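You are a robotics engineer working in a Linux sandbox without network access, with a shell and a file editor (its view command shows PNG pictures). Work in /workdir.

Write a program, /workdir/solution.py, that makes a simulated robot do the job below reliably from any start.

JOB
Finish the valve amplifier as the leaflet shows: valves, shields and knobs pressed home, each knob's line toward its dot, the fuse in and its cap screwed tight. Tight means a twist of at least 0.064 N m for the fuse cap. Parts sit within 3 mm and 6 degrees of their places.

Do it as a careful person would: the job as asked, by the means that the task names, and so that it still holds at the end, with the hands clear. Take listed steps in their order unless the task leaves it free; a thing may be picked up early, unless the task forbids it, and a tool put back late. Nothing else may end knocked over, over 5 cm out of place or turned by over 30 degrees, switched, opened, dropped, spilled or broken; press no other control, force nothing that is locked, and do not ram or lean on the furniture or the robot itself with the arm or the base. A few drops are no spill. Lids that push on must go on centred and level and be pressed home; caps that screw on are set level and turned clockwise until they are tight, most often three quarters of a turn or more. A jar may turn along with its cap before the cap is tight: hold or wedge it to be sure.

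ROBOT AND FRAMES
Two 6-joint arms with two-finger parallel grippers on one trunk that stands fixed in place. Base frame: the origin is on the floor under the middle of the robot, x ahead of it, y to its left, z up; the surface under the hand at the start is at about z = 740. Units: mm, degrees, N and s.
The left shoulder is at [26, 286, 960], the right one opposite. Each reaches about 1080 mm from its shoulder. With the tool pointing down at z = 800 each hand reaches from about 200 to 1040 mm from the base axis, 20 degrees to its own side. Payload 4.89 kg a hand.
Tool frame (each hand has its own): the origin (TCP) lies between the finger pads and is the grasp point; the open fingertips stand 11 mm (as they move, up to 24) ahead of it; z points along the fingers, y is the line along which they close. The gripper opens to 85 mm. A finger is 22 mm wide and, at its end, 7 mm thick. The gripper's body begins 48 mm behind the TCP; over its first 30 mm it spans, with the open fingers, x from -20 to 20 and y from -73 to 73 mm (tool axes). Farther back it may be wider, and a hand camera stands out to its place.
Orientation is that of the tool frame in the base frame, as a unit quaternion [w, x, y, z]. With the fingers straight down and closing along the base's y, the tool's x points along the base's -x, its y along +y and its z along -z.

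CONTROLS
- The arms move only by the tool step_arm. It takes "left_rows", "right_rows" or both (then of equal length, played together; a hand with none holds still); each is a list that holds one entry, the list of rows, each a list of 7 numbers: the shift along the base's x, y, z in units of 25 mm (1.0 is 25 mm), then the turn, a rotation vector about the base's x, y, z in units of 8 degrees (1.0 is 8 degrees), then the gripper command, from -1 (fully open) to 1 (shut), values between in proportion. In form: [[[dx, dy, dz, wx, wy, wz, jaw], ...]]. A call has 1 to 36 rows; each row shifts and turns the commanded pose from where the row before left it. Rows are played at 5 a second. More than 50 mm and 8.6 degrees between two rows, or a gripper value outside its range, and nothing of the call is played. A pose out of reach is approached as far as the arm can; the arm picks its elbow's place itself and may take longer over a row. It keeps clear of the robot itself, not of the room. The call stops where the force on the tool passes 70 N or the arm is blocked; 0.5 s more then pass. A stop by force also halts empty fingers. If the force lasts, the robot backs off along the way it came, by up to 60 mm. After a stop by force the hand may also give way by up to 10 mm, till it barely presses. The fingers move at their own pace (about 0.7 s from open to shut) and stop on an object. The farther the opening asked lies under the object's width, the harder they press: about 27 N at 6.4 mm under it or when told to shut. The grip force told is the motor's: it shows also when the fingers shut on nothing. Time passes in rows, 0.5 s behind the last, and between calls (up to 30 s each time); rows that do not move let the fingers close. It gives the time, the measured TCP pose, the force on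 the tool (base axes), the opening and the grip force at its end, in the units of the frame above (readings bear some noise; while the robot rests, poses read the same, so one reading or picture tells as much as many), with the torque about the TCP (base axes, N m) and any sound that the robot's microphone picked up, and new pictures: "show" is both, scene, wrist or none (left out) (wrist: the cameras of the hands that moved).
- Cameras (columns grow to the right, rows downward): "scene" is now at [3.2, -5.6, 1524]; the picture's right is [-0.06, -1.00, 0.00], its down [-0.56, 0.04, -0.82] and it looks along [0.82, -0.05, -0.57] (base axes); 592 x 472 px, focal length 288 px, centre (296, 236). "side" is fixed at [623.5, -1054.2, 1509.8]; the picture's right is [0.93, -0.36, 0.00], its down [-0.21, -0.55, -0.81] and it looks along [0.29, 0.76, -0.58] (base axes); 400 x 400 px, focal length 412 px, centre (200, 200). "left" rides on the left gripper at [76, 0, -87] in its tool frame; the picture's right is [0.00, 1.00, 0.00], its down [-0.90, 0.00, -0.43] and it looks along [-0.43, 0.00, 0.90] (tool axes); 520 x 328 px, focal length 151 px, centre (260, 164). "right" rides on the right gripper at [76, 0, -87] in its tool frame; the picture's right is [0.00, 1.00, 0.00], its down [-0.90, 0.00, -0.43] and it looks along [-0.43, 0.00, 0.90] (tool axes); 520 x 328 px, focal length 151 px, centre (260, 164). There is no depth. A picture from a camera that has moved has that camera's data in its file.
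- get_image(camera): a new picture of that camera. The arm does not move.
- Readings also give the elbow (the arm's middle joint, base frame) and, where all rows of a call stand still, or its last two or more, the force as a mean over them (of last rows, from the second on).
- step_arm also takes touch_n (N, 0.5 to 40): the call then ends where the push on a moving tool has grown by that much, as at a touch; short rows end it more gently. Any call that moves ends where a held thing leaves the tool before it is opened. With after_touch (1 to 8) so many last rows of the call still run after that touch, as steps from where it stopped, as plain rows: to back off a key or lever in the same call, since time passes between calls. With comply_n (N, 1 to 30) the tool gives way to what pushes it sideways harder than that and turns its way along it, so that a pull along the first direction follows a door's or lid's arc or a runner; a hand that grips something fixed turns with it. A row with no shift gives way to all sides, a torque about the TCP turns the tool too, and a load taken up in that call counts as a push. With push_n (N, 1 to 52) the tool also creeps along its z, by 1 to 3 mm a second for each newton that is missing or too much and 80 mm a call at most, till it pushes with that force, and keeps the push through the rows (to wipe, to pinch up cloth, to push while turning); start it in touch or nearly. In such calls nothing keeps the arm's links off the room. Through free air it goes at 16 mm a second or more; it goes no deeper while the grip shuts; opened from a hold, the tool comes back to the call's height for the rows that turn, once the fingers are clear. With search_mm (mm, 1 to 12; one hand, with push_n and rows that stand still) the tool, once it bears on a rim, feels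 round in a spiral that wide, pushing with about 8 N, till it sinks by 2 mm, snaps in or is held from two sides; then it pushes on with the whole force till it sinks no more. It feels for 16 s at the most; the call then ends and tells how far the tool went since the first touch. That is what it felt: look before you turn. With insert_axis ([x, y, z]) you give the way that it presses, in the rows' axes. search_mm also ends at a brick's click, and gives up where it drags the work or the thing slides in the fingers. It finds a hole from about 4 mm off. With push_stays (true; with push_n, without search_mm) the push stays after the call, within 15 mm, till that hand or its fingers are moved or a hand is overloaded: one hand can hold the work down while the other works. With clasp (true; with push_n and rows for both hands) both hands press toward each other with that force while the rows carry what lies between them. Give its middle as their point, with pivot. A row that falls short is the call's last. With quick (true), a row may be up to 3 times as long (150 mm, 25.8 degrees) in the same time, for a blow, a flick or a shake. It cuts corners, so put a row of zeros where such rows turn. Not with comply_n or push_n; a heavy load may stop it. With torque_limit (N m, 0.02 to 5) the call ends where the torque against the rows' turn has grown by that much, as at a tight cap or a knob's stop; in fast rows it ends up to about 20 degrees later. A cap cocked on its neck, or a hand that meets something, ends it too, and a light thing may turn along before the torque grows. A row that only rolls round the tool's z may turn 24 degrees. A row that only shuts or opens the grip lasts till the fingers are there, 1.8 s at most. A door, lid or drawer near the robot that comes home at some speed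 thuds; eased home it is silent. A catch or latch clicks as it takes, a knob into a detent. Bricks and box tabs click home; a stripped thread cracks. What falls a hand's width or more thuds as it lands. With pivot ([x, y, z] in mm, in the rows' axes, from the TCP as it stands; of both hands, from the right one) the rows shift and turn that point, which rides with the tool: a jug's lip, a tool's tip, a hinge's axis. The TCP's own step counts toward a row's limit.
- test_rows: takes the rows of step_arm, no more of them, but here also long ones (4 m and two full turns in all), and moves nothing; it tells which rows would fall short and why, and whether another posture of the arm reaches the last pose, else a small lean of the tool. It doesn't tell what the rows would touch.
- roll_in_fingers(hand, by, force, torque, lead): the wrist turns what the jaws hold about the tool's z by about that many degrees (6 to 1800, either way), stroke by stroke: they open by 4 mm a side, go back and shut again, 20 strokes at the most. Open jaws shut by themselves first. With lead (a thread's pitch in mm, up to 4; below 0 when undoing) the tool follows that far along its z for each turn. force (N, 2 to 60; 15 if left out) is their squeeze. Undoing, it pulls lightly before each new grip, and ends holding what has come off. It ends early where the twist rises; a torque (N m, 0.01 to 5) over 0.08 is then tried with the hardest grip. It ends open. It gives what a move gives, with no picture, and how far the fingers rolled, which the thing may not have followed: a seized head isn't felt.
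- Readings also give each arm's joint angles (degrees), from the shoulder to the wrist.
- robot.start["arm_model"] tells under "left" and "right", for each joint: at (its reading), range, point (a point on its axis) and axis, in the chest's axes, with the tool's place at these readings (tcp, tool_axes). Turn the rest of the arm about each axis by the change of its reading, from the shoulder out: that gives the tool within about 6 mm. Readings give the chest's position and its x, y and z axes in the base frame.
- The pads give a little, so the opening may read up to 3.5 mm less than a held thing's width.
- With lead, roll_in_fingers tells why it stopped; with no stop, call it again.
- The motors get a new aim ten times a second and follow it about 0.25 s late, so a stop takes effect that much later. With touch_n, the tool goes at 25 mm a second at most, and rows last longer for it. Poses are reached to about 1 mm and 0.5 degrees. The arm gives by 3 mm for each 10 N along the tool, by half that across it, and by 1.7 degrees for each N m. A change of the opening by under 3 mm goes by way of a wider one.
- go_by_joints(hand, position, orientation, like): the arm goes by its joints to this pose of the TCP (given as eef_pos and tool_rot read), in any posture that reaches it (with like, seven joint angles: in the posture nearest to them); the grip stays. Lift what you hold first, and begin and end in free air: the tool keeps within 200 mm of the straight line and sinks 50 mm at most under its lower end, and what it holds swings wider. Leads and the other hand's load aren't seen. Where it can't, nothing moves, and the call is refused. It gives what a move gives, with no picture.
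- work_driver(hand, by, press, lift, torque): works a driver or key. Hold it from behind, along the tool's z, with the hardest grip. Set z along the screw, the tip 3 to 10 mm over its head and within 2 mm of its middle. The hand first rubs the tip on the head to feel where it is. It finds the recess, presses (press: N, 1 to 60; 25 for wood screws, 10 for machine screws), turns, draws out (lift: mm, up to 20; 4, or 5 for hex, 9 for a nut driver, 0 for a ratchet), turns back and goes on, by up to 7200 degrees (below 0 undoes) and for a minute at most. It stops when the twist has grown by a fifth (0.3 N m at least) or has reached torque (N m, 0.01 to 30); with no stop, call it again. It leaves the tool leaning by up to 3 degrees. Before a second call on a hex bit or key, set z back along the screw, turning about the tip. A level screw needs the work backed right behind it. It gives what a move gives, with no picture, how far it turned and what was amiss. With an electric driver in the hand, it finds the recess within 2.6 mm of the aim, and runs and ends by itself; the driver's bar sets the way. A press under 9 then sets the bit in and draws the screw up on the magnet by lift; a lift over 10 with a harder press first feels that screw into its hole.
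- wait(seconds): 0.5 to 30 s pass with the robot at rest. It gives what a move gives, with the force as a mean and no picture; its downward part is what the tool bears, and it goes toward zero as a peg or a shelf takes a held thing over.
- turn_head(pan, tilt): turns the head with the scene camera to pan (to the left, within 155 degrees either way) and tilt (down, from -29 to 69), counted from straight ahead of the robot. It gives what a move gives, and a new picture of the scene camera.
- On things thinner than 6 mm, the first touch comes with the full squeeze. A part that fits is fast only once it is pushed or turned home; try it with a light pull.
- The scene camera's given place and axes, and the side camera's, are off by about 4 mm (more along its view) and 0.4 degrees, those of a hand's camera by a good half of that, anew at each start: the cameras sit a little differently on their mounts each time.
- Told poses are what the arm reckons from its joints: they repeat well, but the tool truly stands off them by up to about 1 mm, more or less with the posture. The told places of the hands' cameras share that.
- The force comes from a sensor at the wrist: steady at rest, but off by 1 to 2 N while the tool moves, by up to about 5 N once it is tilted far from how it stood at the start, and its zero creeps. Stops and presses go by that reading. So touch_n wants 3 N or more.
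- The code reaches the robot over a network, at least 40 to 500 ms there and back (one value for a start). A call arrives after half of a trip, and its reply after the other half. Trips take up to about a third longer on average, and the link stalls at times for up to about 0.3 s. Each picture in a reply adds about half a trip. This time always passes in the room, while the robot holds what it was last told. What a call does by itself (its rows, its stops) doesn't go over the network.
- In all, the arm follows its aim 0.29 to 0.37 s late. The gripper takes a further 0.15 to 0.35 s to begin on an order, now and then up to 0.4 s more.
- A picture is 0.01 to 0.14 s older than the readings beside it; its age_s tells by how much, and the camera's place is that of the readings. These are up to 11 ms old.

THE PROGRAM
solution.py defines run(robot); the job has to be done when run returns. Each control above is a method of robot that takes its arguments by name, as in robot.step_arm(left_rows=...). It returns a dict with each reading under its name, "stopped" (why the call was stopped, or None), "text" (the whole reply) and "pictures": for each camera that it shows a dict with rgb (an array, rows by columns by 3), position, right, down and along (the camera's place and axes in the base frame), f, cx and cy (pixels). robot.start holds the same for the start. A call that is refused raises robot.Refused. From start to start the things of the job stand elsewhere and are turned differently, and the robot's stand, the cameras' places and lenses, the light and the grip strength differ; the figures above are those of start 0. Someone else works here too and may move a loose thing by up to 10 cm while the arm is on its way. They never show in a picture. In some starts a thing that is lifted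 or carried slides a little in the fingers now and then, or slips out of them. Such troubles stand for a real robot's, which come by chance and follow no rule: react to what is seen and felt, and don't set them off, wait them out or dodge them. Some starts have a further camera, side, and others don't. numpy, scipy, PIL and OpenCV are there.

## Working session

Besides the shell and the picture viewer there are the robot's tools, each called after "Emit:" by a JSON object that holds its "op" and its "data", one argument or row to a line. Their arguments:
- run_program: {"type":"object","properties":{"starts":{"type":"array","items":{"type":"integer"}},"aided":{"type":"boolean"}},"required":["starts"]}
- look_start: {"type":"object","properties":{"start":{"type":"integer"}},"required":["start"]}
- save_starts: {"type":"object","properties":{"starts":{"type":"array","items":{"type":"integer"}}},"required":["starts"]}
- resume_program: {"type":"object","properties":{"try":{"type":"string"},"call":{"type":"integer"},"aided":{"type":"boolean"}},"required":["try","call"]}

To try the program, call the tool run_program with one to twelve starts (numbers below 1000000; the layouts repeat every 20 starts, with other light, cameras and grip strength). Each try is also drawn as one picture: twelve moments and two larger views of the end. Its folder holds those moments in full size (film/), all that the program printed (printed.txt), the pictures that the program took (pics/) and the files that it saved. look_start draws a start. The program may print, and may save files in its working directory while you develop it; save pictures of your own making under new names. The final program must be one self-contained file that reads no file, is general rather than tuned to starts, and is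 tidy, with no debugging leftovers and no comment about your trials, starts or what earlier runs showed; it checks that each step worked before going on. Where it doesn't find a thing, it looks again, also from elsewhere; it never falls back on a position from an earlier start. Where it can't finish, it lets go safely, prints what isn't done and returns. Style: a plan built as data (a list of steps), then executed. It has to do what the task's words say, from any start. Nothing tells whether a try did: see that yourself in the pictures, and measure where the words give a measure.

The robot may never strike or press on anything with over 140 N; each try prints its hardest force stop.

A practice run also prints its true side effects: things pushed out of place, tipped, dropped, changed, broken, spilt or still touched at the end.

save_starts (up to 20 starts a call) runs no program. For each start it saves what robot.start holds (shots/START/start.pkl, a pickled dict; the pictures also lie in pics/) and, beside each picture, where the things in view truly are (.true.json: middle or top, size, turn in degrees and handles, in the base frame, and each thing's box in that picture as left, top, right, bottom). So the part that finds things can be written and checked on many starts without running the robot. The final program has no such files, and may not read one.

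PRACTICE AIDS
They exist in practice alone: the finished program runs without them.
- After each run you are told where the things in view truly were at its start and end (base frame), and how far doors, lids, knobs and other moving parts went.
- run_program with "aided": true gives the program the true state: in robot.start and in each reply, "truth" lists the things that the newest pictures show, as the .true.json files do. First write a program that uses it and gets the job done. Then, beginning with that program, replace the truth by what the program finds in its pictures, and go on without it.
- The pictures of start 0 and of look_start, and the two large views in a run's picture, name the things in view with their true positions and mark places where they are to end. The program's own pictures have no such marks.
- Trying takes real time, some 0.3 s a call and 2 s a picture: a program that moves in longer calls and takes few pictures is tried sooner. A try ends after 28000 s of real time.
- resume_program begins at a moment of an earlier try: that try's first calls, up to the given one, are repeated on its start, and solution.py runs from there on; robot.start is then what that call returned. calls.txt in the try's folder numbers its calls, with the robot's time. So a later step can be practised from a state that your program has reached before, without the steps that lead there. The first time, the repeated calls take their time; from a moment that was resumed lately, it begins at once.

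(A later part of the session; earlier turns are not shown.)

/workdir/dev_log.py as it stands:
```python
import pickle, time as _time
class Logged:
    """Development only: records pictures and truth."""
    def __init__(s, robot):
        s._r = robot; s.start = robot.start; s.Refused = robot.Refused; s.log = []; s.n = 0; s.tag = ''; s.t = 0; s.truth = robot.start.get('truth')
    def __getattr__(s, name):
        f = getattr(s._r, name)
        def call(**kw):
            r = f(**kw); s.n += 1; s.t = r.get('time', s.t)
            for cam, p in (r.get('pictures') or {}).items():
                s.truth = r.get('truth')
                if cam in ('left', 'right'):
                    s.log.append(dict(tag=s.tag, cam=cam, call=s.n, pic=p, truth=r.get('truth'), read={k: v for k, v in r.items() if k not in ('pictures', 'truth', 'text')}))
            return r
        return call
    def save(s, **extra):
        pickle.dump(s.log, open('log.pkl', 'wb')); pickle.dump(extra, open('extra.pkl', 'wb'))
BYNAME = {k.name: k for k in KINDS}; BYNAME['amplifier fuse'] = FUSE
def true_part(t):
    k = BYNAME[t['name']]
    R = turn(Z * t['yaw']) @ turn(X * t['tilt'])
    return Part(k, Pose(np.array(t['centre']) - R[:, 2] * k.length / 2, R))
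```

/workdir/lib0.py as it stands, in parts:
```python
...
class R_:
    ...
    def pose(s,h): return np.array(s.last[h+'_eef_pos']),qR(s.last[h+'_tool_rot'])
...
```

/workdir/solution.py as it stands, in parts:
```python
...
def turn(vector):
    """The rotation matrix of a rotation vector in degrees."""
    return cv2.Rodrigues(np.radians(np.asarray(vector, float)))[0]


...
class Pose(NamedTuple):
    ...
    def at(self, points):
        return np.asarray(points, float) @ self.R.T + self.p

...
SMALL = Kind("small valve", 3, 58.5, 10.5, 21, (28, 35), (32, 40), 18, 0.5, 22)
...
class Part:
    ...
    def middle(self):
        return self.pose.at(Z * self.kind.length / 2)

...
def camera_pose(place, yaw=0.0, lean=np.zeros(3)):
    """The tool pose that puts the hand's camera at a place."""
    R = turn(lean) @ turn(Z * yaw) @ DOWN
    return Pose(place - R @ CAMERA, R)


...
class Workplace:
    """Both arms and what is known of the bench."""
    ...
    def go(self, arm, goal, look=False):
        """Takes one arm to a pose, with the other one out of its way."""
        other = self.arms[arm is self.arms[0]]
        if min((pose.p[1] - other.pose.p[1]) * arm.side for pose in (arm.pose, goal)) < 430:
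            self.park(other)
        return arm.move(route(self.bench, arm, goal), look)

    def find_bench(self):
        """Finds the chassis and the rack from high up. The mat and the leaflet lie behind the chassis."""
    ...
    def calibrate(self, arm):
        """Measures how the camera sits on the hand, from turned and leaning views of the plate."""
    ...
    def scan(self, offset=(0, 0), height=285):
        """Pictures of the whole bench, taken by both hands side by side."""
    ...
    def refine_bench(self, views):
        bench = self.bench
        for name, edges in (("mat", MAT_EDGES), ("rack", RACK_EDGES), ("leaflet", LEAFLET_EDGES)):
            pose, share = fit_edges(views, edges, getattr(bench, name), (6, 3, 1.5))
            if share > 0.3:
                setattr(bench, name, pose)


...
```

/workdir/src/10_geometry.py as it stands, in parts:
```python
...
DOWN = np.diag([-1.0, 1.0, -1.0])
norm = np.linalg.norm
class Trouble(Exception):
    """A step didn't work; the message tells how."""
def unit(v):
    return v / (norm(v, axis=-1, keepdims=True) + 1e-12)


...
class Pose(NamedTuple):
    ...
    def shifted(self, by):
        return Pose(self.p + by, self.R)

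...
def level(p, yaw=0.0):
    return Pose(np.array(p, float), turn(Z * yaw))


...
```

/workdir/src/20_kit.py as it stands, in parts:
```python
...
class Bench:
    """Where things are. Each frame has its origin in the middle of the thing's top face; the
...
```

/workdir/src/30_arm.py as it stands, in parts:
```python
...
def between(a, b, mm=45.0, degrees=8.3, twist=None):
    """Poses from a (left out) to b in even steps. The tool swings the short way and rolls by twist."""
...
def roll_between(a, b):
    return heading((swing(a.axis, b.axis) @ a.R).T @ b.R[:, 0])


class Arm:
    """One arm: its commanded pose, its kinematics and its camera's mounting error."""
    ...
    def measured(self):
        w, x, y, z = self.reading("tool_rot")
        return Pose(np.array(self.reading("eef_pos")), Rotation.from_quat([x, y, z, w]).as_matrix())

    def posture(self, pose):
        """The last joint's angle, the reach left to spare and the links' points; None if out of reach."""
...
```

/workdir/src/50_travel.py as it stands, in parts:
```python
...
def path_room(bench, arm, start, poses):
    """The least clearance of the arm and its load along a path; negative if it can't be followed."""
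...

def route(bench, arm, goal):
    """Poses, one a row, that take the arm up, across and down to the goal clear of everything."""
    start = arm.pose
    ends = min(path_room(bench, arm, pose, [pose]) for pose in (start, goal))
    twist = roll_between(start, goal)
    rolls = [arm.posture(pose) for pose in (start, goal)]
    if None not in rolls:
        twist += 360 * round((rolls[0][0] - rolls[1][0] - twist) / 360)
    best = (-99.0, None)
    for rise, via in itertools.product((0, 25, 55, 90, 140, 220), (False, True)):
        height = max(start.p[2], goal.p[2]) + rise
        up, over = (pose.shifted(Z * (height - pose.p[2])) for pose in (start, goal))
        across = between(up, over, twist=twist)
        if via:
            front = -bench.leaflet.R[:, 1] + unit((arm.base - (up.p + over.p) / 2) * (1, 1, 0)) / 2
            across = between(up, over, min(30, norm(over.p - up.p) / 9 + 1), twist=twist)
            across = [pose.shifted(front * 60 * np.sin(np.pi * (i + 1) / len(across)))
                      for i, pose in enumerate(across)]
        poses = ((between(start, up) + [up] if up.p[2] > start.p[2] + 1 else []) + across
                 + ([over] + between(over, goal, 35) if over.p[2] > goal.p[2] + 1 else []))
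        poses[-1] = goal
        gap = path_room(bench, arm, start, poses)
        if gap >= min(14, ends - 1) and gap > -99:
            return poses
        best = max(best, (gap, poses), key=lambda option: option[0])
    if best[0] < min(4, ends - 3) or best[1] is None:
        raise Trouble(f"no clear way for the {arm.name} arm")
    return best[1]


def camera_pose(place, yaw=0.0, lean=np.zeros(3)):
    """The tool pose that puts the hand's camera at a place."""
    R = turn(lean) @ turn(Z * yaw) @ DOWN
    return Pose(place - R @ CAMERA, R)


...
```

View /workdir/runs/008_start23/film.png

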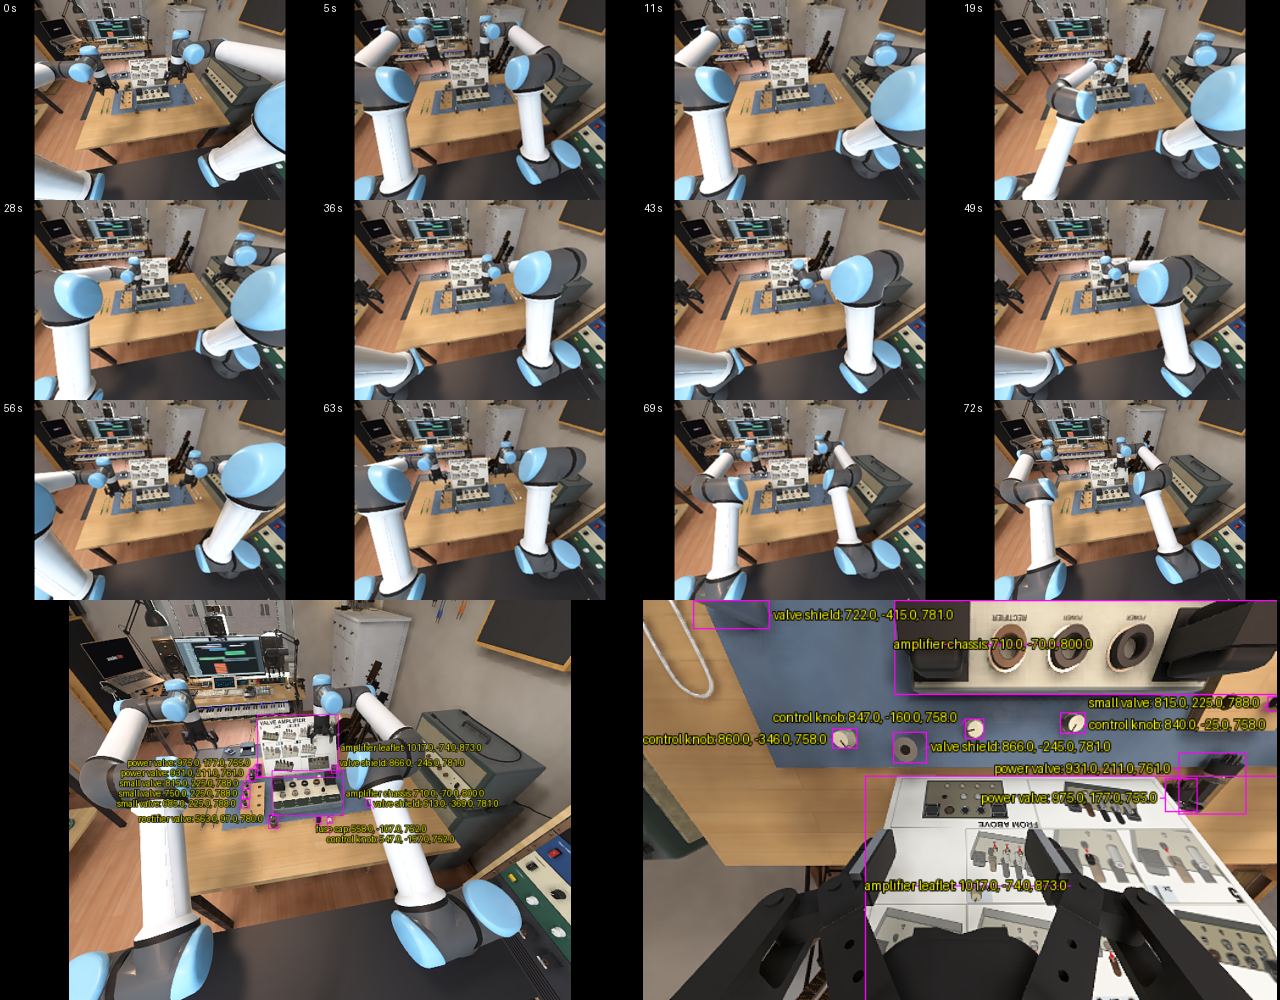

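```bash
cd /workdir && cat > tools/dbg_route.py <<'E'
import pickle,glob,types
src=''.join(open(f).read() for f in sorted(glob.glob('src/*.py')))+open('dev_log.py').read()
exec(src)
start=pickle.load(open('shots/3/start.pkl','rb'))
log=pickle.load(open('runs/008_start23/log.pkl','rb'))
rb=types.SimpleNamespace(start=start)
arm=Arm(rb,'right'); arm.reply=log[-1]['read']; arm.pose=arm.measured()
print(arm.pose.p, arm.posture(arm.pose))
b=Bench(level((709.6,-70.1,793),-90.1),level((739.8,-70.4,747.4),-90.1),level((921,-75.7,740),-90.6),level((734.6,194.8,765.8),-90))
goal=Pose(np.array([470.0,-520,1070]),DOWN)
print(arm.posture(goal), arm.base, arm.upper, arm.fore, arm.offset, arm.hand, arm.knuckle)
for p in between(arm.pose,goal): print(p.p.round(), (arm.posture(p) or [None,None])[:2], path_room(b,arm,p,[p]))
print(log[-1]['read'])
E
python3 tools/dbg_route.py; cat runs/008_start26/printed.txt
```

```text
[ 900.8 -182.3  947.3] (np.float64(-6.957210901906365), np.float64(12.006824102005567), (array([ 900.8       , -182.3       , 1189.40003519]), array([ 801.60243601, -194.40473756, 1189.40003519]), array([ 817.83579646, -327.43610686, 1189.40003519]), array([ 429.46019323, -374.82824597, 1165.65596542])))
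(np.float64(32.24239921229982), np.float64(346.502604635313), (array([ 470.        , -520.        , 1312.10003519]), array([ 385.47648285, -466.68530763, 1312.10003519]), array([ 313.97748384, -580.03768012, 1312.10003519]), array([ -13.07050509, -373.7464193 , 1376.35681329]))) [  60.1 -419.9  960.2] 425.0536072985381 391.9762810266054 134.01816000000002 242.100035186484 99.93338468179725
[ 868. -208.  957.] (np.float64(-5.446414758611222), np.float64(46.649722193243406)) 110.20086116427159
[ 835. -234.  966.] (np.float64(-3.792395282685074), np.float64(80.42372902277282)) 106.58882756531258
[ 801. -260.  976.] (np.float64(-1.9756918859689268), np.float64(113.20889092429695)) 113.48914550275151
[ 768. -286.  985.] (np.float64(0.02636570650685422), np.float64(144.86708881973345)) 122.96386491796459
[ 735. -312.  994.] (np.float64(2.240181782800838), np.float64(175.24005158396983)) 135.51004250868345
[ 702. -338. 1004.] (np.float64(4.696447016329464), np.float64(204.14778833419234)) 153.59421881275486
[ 669. -364. 1013.] (np.float64(7.430663876054322), np.float64(231.38790756276626)) 180.00896629272296
[ 636. -390. 1023.] (np.float64(10.483535732433001), np.float64(256.736497381502)) 211.98904991210253
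[ 603. -416. 1032.] (np.float64(13.901018567919525), np.float64(279.951453230331)) 247.38547261972383
[ 569. -442. 1042.] (np.float64(17.73368713941967), np.float64(300.779276502841)) 258.63833606891626
[ 536. -468. 1051.] (np.float64(22.034849084451537), np.float64(318.966283351903)) 235.34949398148365
[ 503. -494. 1061.] (np.float64(26.856557013337305), np.float64(334.27465228180307)) 213.06944052580647
[ 470. -520. 1070.] (np.float64(32.24239921229982), np.float64(346.502604635313)) 192.13203334566904
{'stopped': None, 'time': 71.5, 'left_eef_pos': [939.3, 390.5, 947.3], 'left_tool_rot': [0.001, 0.0, 1.0, 0.001], 'left_ft_force': [-0.1, -0.1, 0.0], 'left_ft_torque': [0.0, -0.01, 0.0], 'left_opening': 85.3, 'left_finger_force': 0.0, 'left_joint angles': [-6.8, 63.1, 0.0, 21.4, 84.6, 90.1, -6.8], 'left_elbow': [437.0, 457.9, 1151.8], 'right_eef_pos': [900.8, -182.3, 947.3], 'right_tool_rot': [0.0, 0.0, 1.0, 0.0], 'right_ft_force': [0.2, -0.2, 0.4], 'right_ft_torque': [0.03, 0.02, 0.01], 'right_opening': 85.3, 'right_finger_force': 0.0, 'right_joint angles': [6.9, 61.2, 0.0, 25.1, 86.3, 90.0, 7.0], 'right_elbow': [429.1, -368.1, 1165.2], "left joints allow a turn about the tool's z of": [160.0, -180.0], "right joints allow a turn about the tool's z of": [160.0, -180.0], 'chest position': [0.0, 0.1, 959.8], 'chest axes': [[1.0, 0.0003, 0.0], [-0.0003, 1.0, 0.0001], [0.0, -0.0001, 1.0]], 'head pan, tilt': [-10.0, 47.3]}
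29.2 left [ 0.97 -1.81  2.12  0.12 -0.05 -0.02] [740.  119.2 792.5] 89.87
Traceback (most recent call last):
  File "solution.py", line 713, in run
    w.calibrate(arm); info[arm.name] = (arm.mount.copy(), tuple(b.chassis)); print(robot.t, arm.name, arm.mount.round(2), b.chassis.p.round(1), round(b.chassis.yaw, 2))
    ~~~~~~~~~~~^^^^^
  File "solution.py", line 659, in calibrate
    views.append(self.go(arm, pose, look=True))
                 ~~~~~~~^^^^^^^^^^^^^^^^^^^^^^
  File "solution.py", line 631, in go
    return arm.move(route(self.bench, arm, goal), look)
                    ~~~~~^^^^^^^^^^^^^^^^^^^^^^^
  File "solution.py", line 573, in route
    raise Trouble(f"no clear way for the {arm.name} arm")
<run_path>.Trouble: no clear way for the right arm
```

```bash
cd /workdir && python3 - <<'E'
import re
s=open('src/50_travel.py').read()
a=s.index('def route('); b=s.index('def camera_pose')
new='''def pulled_in(arm, pose):
    """The pose, moved toward the shoulder if it is out of reach."""
    inward = unit((arm.base - pose.p) * (1, 1, 0))
    return next((near for near in (pose.shifted(inward * by) for by in range(0, 250, 10)) if arm.posture(near)), pose)


def route(bench, arm, goal):
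    """Poses, one a row, that take the arm up, across and down to the goal clear of everything."""
    start = arm.pose
    ends = min(path_room(bench, arm, pose, [pose]) for pose in (start, goal))
    twist = roll_between(start, goal)
    rolls = [arm.posture(pose) for pose in (start, goal)]
    if None not in rolls:
        twist += 360 * round((rolls[0][0] - rolls[1][0] - twist) / 360)
    top = max(start.p[2], goal.p[2])
    bows = [0 * Z, -60 * bench.leaflet.R[:, 1], 70 * Z, 110 * unit((arm.base - goal.p) * (1, 1, 0)) + 40 * Z]
    best = (-99.0, None)
    for rise, bow in itertools.product((None, 0, 30, 65, 110, 170, 240), bows):
        up, over = (pose if rise is None else pulled_in(arm, pose.shifted(Z * (top + rise - pose.p[2])))
                    for pose in (start, goal))
        across = between(up, over, min(32, norm(over.p - up.p) / 9 + 1) if bow.any() else 45, twist=twist)
        across = [pulled_in(arm, pose.shifted(bow * np.sin(np.pi * (i + 1) / len(across))))
                  for i, pose in enumerate(across)]
        poses = ((between(start, up) + [up] if up.p[2] > start.p[2] + 1 else []) + across
                 + ([over] + between(over, goal, 35) if over.p[2] > goal.p[2] + 1 else []))
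        poses[-1] = goal
        poses = [pose for a, b in zip([start] + poses, poses) for pose in between(a, b, 49, 8.55)]
        gap = path_room(bench, arm, start, poses)
        if gap >= min(18, ends - 1) and gap > -99:
            return poses
        best = max(best, (gap, poses), key=lambda option: option[0])
    if best[0] < min(4, ends - 3) or best[1] is None:
        raise Trouble(f"no clear way for the {arm.name} arm")
    return best[1]


'''
open('src/50_travel.py','w').write(s[:a]+new+s[b:])
E
cat >> tools/dbg_route.py <<'E'
import time
t=time.time(); r=route(b,arm,goal); print(len(r),time.time()-t)
print(log[-1]['truth'][:3])
E
python3 tools/dbg_route.py | tail -2
```

```text
13 0.028730154037475586
[{'name': 'power valve', 'centre': [975.0, 177.0, 755.0], 'size': [32.0, 32.0, 100.0], 'yaw': -95.0, 'tilt': 91, 'foot_top_z': [736.0, 775.0]}, {'name': 'power valve', 'centre': [931.0, 211.0, 761.0], 'size': [32.0, 32.0, 100.0], 'yaw': 110.0, 'tilt': 99, 'foot_top_z': [733.0, 789.0]}, {'name': 'rectifier valve', 'centre': [563.0, 97.0, 780.0], 'size': [32.0, 32.0, 80.0], 'yaw': 55.0, 'tilt': 0, 'foot_top_z': [740.0, 820.0]}]
```

```bash
cd /workdir && cat > dev_collect.py <<'E'
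def run(robot):
    robot = Logged(robot); w = Workplace(robot); rng = np.random.default_rng(int(robot.start['left_eef_pos'][0] * 10 + robot.start['pictures']['left']['rgb'].sum()))
    info = {}; t0 = _time.time()
    try:
        robot.tag = 'over'; w.find_bench(); b = w.bench
        robot.tag = 'cal'
        for arm in w.arms:
            w.calibrate(arm); info[arm.name] = (arm.mount.copy(), tuple(b.chassis)); print(robot.t, arm.name, arm.mount.round(2), b.chassis.p.round(1), round(b.chassis.yaw, 2))
        robot.tag = 'scan'; views = w.scan(); w.refine_bench(views)
        info['bench'] = {n: tuple(getattr(b, n)) for n in ('chassis', 'mat', 'rack', 'leaflet')}
        th = {(t['name'], tuple(t['centre'])): t for l in robot.log for t in l['truth'] if t['name'] in BYNAME}
        b.parts = [true_part(t) for t in th.values()]
        robot.tag = 'close'
        for arm in w.arms:
            mine = [p for p in b.parts if (p.middle[1] - b.chassis.p[1]) * arm.side > 0]
            while mine:
                p = min(mine, key=lambda p: norm(p.middle - arm.pose.p)); mine.remove(p)
                top = max(p.pose.p[2], p.pose.at(Z * p.kind.length)[2])
                for i in range(4 if p.tilt > 10 else 1 if p.kind is SMALL else 2):
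                    for tries in range(25):
                        yaw = rng.uniform(-120, 120)
                        if (i + (p.kind is SMALL and rng.random() < .5)) % 2 == 0:
                            place = np.r_[p.middle[:2], top + rng.uniform(125, 170)] + turn(Z * yaw) @ np.array([rng.uniform(-40, 20), rng.uniform(-60, 60), 0])
                            pose = camera_pose(place, yaw); opening = 85.
                        else:
                            a = rng.uniform(0, 7); R = turn(np.array([np.cos(a), np.sin(a), 0]) * rng.choice([0, 0, 20, 40])) @ turn(Z * yaw) @ DOWN
                            pose = Pose(np.r_[p.middle[:2], top] - R[:, 2] * rng.uniform(48, 75), R); opening = p.kind.width + rng.uniform(14, 40)
                        old = arm.opening; arm.opening = opening
                        try:
                            if path_room(b, arm, pose, [pose]) > 14:
                                w.go(arm, pose, look=True); break
                        except Trouble as e:
                            print('trouble', e)
                        arm.opening = old
        print(robot.t, len(b.parts), len(robot.log), 'real', round(t0) % 10000, round(_time.time() - t0))
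    finally:
        robot.save(**info)
E
cat src/*.py dev_log.py dev_collect.py > solution.py
```

```text
(no output)
```

Emit:
{"op": "run_program", "data": {
  "starts": [23,26,24],
  "aided": true
}}

```text
start 23: the program ran to its end; ended at 174 s after 58 calls; force stops 0; side effects: none; picture: runs/009_start23/film.png
truly, at the start (base frame, mm): power valve middle [975.0, 177.0, 755.0], turned -95.0 degrees; power valve middle [931.0, 211.0, 761.0], turned 110.0 degrees; rectifier valve middle [563.0, 97.0, 780.0], turned 55.0 degrees; small valve middle [685.0, 225.0, 788.0], turned -90.0 degrees; small valve middle [750.0, 225.0, 788.0], turned -90.0 degrees; small valve middle [815.0, 225.0, 788.0], turned -90.0 degrees; valve shield middle [613.0, -369.0, 781.0], turned 60.0 degrees; valve shield middle [722.0, -415.0, 781.0], turned 132.0 degrees; valve shield middle [866.0, -245.0, 781.0], turned -179.0 degrees; fuse cap middle [558.0, -107.0, 752.0], turned 19.0 degrees; control knob middle [840.0, -25.0, 758.0], turned -112.0 degrees; control knob middle [847.0, -160.0, 758.0], turned -167.0 degrees; control knob middle [547.0, -157.0, 752.0], turned -91.0 degrees; control knob middle [860.0, -346.0, 758.0], turned -62.0 degrees; valve rack middle [735.0, 195.0, 757.0], turned -90.0 degrees; amplifier chassis middle [710.0, -70.0, 800.0], turned -90.0 degrees
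truly, at the end (base frame, mm): power valve middle [975.0, 177.0, 755.0], turned -95.0 degrees; power valve middle [931.0, 211.0, 761.0], turned 110.0 degrees; rectifier valve middle [563.0, 97.0, 780.0], turned 55.0 degrees; small valve middle [685.0, 225.0, 788.0], turned -90.0 degrees; small valve middle [750.0, 225.0, 788.0], turned -90.0 degrees; small valve middle [815.0, 225.0, 788.0], turned -90.0 degrees; valve shield middle [613.0, -369.0, 781.0], turned 60.0 degrees; valve shield middle [722.0, -415.0, 781.0], turned 132.0 degrees; valve shield middle [866.0, -245.0, 781.0], turned -179.0 degrees; fuse cap middle [558.0, -107.0, 752.0], turned 19.0 degrees; control knob middle [840.0, -25.0, 758.0], turned -112.0 degrees; control knob middle [847.0, -160.0, 758.0], turned -167.0 degrees; control knob middle [547.0, -157.0, 752.0], turned -91.0 degrees; control knob middle [860.0, -346.0, 758.0], turned -62.0 degrees; amplifier chassis middle [710.0, -70.0, 800.0], turned -90.0 degrees; amplifier project board middle [740.0, -70.0, 744.0], turned -90.0 degrees
24.6 left [-0.57  0.16  2.08 -0.06  0.12  0.1 ] [709.3 -70.  792. ] -90.13
42.0 right [ 0.33 -0.13  1.65 -0.03 -0.02 -0.08] [709.5 -70.  793.2] -89.94
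174.2 15 64 real 2694 196

start 26: the program ran to its end; ended at 182 s after 53 calls; force stops 0; side effects: none; picture: runs/009_start26/film.png
truly, at the start (base frame, mm): power valve middle [645.0, -267.0, 799.0], turned 57.0 degrees; power valve middle [589.0, -218.0, 799.0], turned -73.0 degrees; rectifier valve middle [798.0, -236.0, 789.0], turned 168.0 degrees; small valve middle [765.0, -175.0, 788.0], turned 90.0 degrees; small valve middle [700.0, -175.0, 788.0], turned 90.0 degrees; small valve middle [635.0, -175.0, 788.0], turned 90.0 degrees; valve shield middle [717.0, 603.0, 772.0], turned 161.0 degrees; valve shield middle [822.0, 514.0, 781.0], turned -172.0 degrees; valve shield middle [592.0, 281.0, 781.0], turned 42.0 degrees; fuse cap middle [796.0, 351.0, 761.0], turned 140.0 degrees; control knob middle [576.0, 511.0, 758.0], turned -113.0 degrees; control knob middle [605.0, 150.0, 758.0], turned -102.0 degrees; control knob middle [668.0, 492.0, 758.0], turned -176.0 degrees; control knob middle [546.0, 425.0, 758.0], turned 167.0 degrees; amplifier leaflet middle [434.0, 137.0, 873.0], turned 90.0 degrees; valve rack middle [715.0, -145.0, 757.0], turned 90.0 degrees
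truly, at the end (base frame, mm): amplifier fuse middle [812.0, -145.0, 769.0], turned 90.0 degrees; power valve middle [645.0, -267.0, 799.0], turned 57.0 degrees; power valve middle [589.0, -218.0, 799.0], turned -73.0 degrees; rectifier valve middle [798.0, -236.0, 789.0], turned 168.0 degrees; small valve middle [765.0, -175.0, 788.0], turned 90.0 degrees; small valve middle [700.0, -175.0, 788.0], turned 90.0 degrees; small valve middle [635.0, -175.0, 788.0], turned 90.0 degrees; valve shield middle [717.0, 603.0, 772.0], turned 161.0 degrees; valve shield middle [822.0, 514.0, 781.0], turned -172.0 degrees; valve shield middle [592.0, 281.0, 781.0], turned 42.0 degrees; fuse cap middle [796.0, 351.0, 761.0], turned 140.0 degrees; control knob middle [576.0, 511.0, 758.0], turned -113.0 degrees; control knob middle [605.0, 150.0, 758.0], turned -102.0 degrees; control knob middle [668.0, 492.0, 758.0], turned -176.0 degrees; control knob middle [546.0, 425.0, 758.0], turned 167.0 degrees; valve rack middle [715.0, -145.0, 757.0], turned 90.0 degrees
25.8 left [ 1.08 -1.43  1.76  0.12 -0.02 -0.08] [740.  119.4 793.2] 89.95
42.7 right [ 0.63  2.4  -1.73  0.07  0.18  0.3 ] [740.  118.8 793.8] 89.72
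trouble the left arm didn't get through (it fell short)
181.3 15 59 real 2694 203

start 24: the program ran to its end; ended at 189 s after 61 calls; force stops 0; side effects: none; picture: runs/009_start24/film.png
truly, at the start (base frame, mm): power valve middle [770.0, 209.0, 798.0], turned 101.0 degrees; power valve middle [891.0, 44.0, 799.0], turned -9.0 degrees; rectifier valve middle [568.0, 268.0, 755.0], turned 84.0 degrees; small valve middle [735.0, 325.0, 788.0], turned -90.0 degrees; small valve middle [800.0, 325.0, 788.0], turned -90.0 degrees; small valve middle [865.0, 325.0, 788.0], turned -90.0 degrees; valve shield middle [916.0, 119.0, 781.0], turned 148.0 degrees; valve shield middle [945.0, -211.0, 781.0], turned -21.0 degrees; valve shield middle [571.0, -222.0, 754.0], turned -89.0 degrees; fuse cap middle [790.0, -349.0, 761.0], turned 10.0 degrees; control knob middle [699.0, -333.0, 758.0], turned -84.0 degrees; control knob middle [916.0, -264.0, 758.0], turned 62.0 degrees; control knob middle [822.0, -234.0, 758.0], turned 87.0 degrees; control knob middle [658.0, -400.0, 755.0], turned -170.0 degrees; valve rack middle [785.0, 295.0, 757.0], turned -90.0 degrees; amplifier chassis middle [760.0, 30.0, 800.0], turned -90.0 degrees
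truly, at the end (base frame, mm): power valve middle [770.0, 209.0, 798.0], turned 101.0 degrees; power valve middle [891.0, 44.0, 799.0], turned -9.0 degrees; rectifier valve middle [568.0, 268.0, 755.0], turned 84.0 degrees; small valve middle [735.0, 325.0, 788.0], turned -90.0 degrees; small valve middle [800.0, 325.0, 788.0], turned -90.0 degrees; small valve middle [865.0, 325.0, 788.0], turned -90.0 degrees; valve shield middle [916.0, 119.0, 781.0], turned 148.0 degrees; valve shield middle [945.0, -211.0, 781.0], turned -21.0 degrees; valve shield middle [571.0, -222.0, 754.0], turned -89.0 degrees; fuse cap middle [790.0, -349.0, 761.0], turned 10.0 degrees; control knob middle [699.0, -333.0, 758.0], turned -84.0 degrees; control knob middle [916.0, -264.0, 758.0], turned 62.0 degrees; control knob middle [822.0, -234.0, 758.0], turned 87.0 degrees; control knob middle [570.0, -372.0, 749.0], turned -169.0 degrees; amplifier chassis middle [760.0, 30.0, 800.0], turned -90.0 degrees; amplifier project board middle [790.0, 30.0, 744.0], turned -90.0 degrees
24.3 left [-2.44  0.29  4.33  0.05  0.06 -0.04] [760.   30.  792.1] -89.98
41.6 right [ 2.4   0.5   1.47  0.13 -0.06 -0.01] [760.3  29.7 793.1] -90.16
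188.7 15 67 real 2693 215
```

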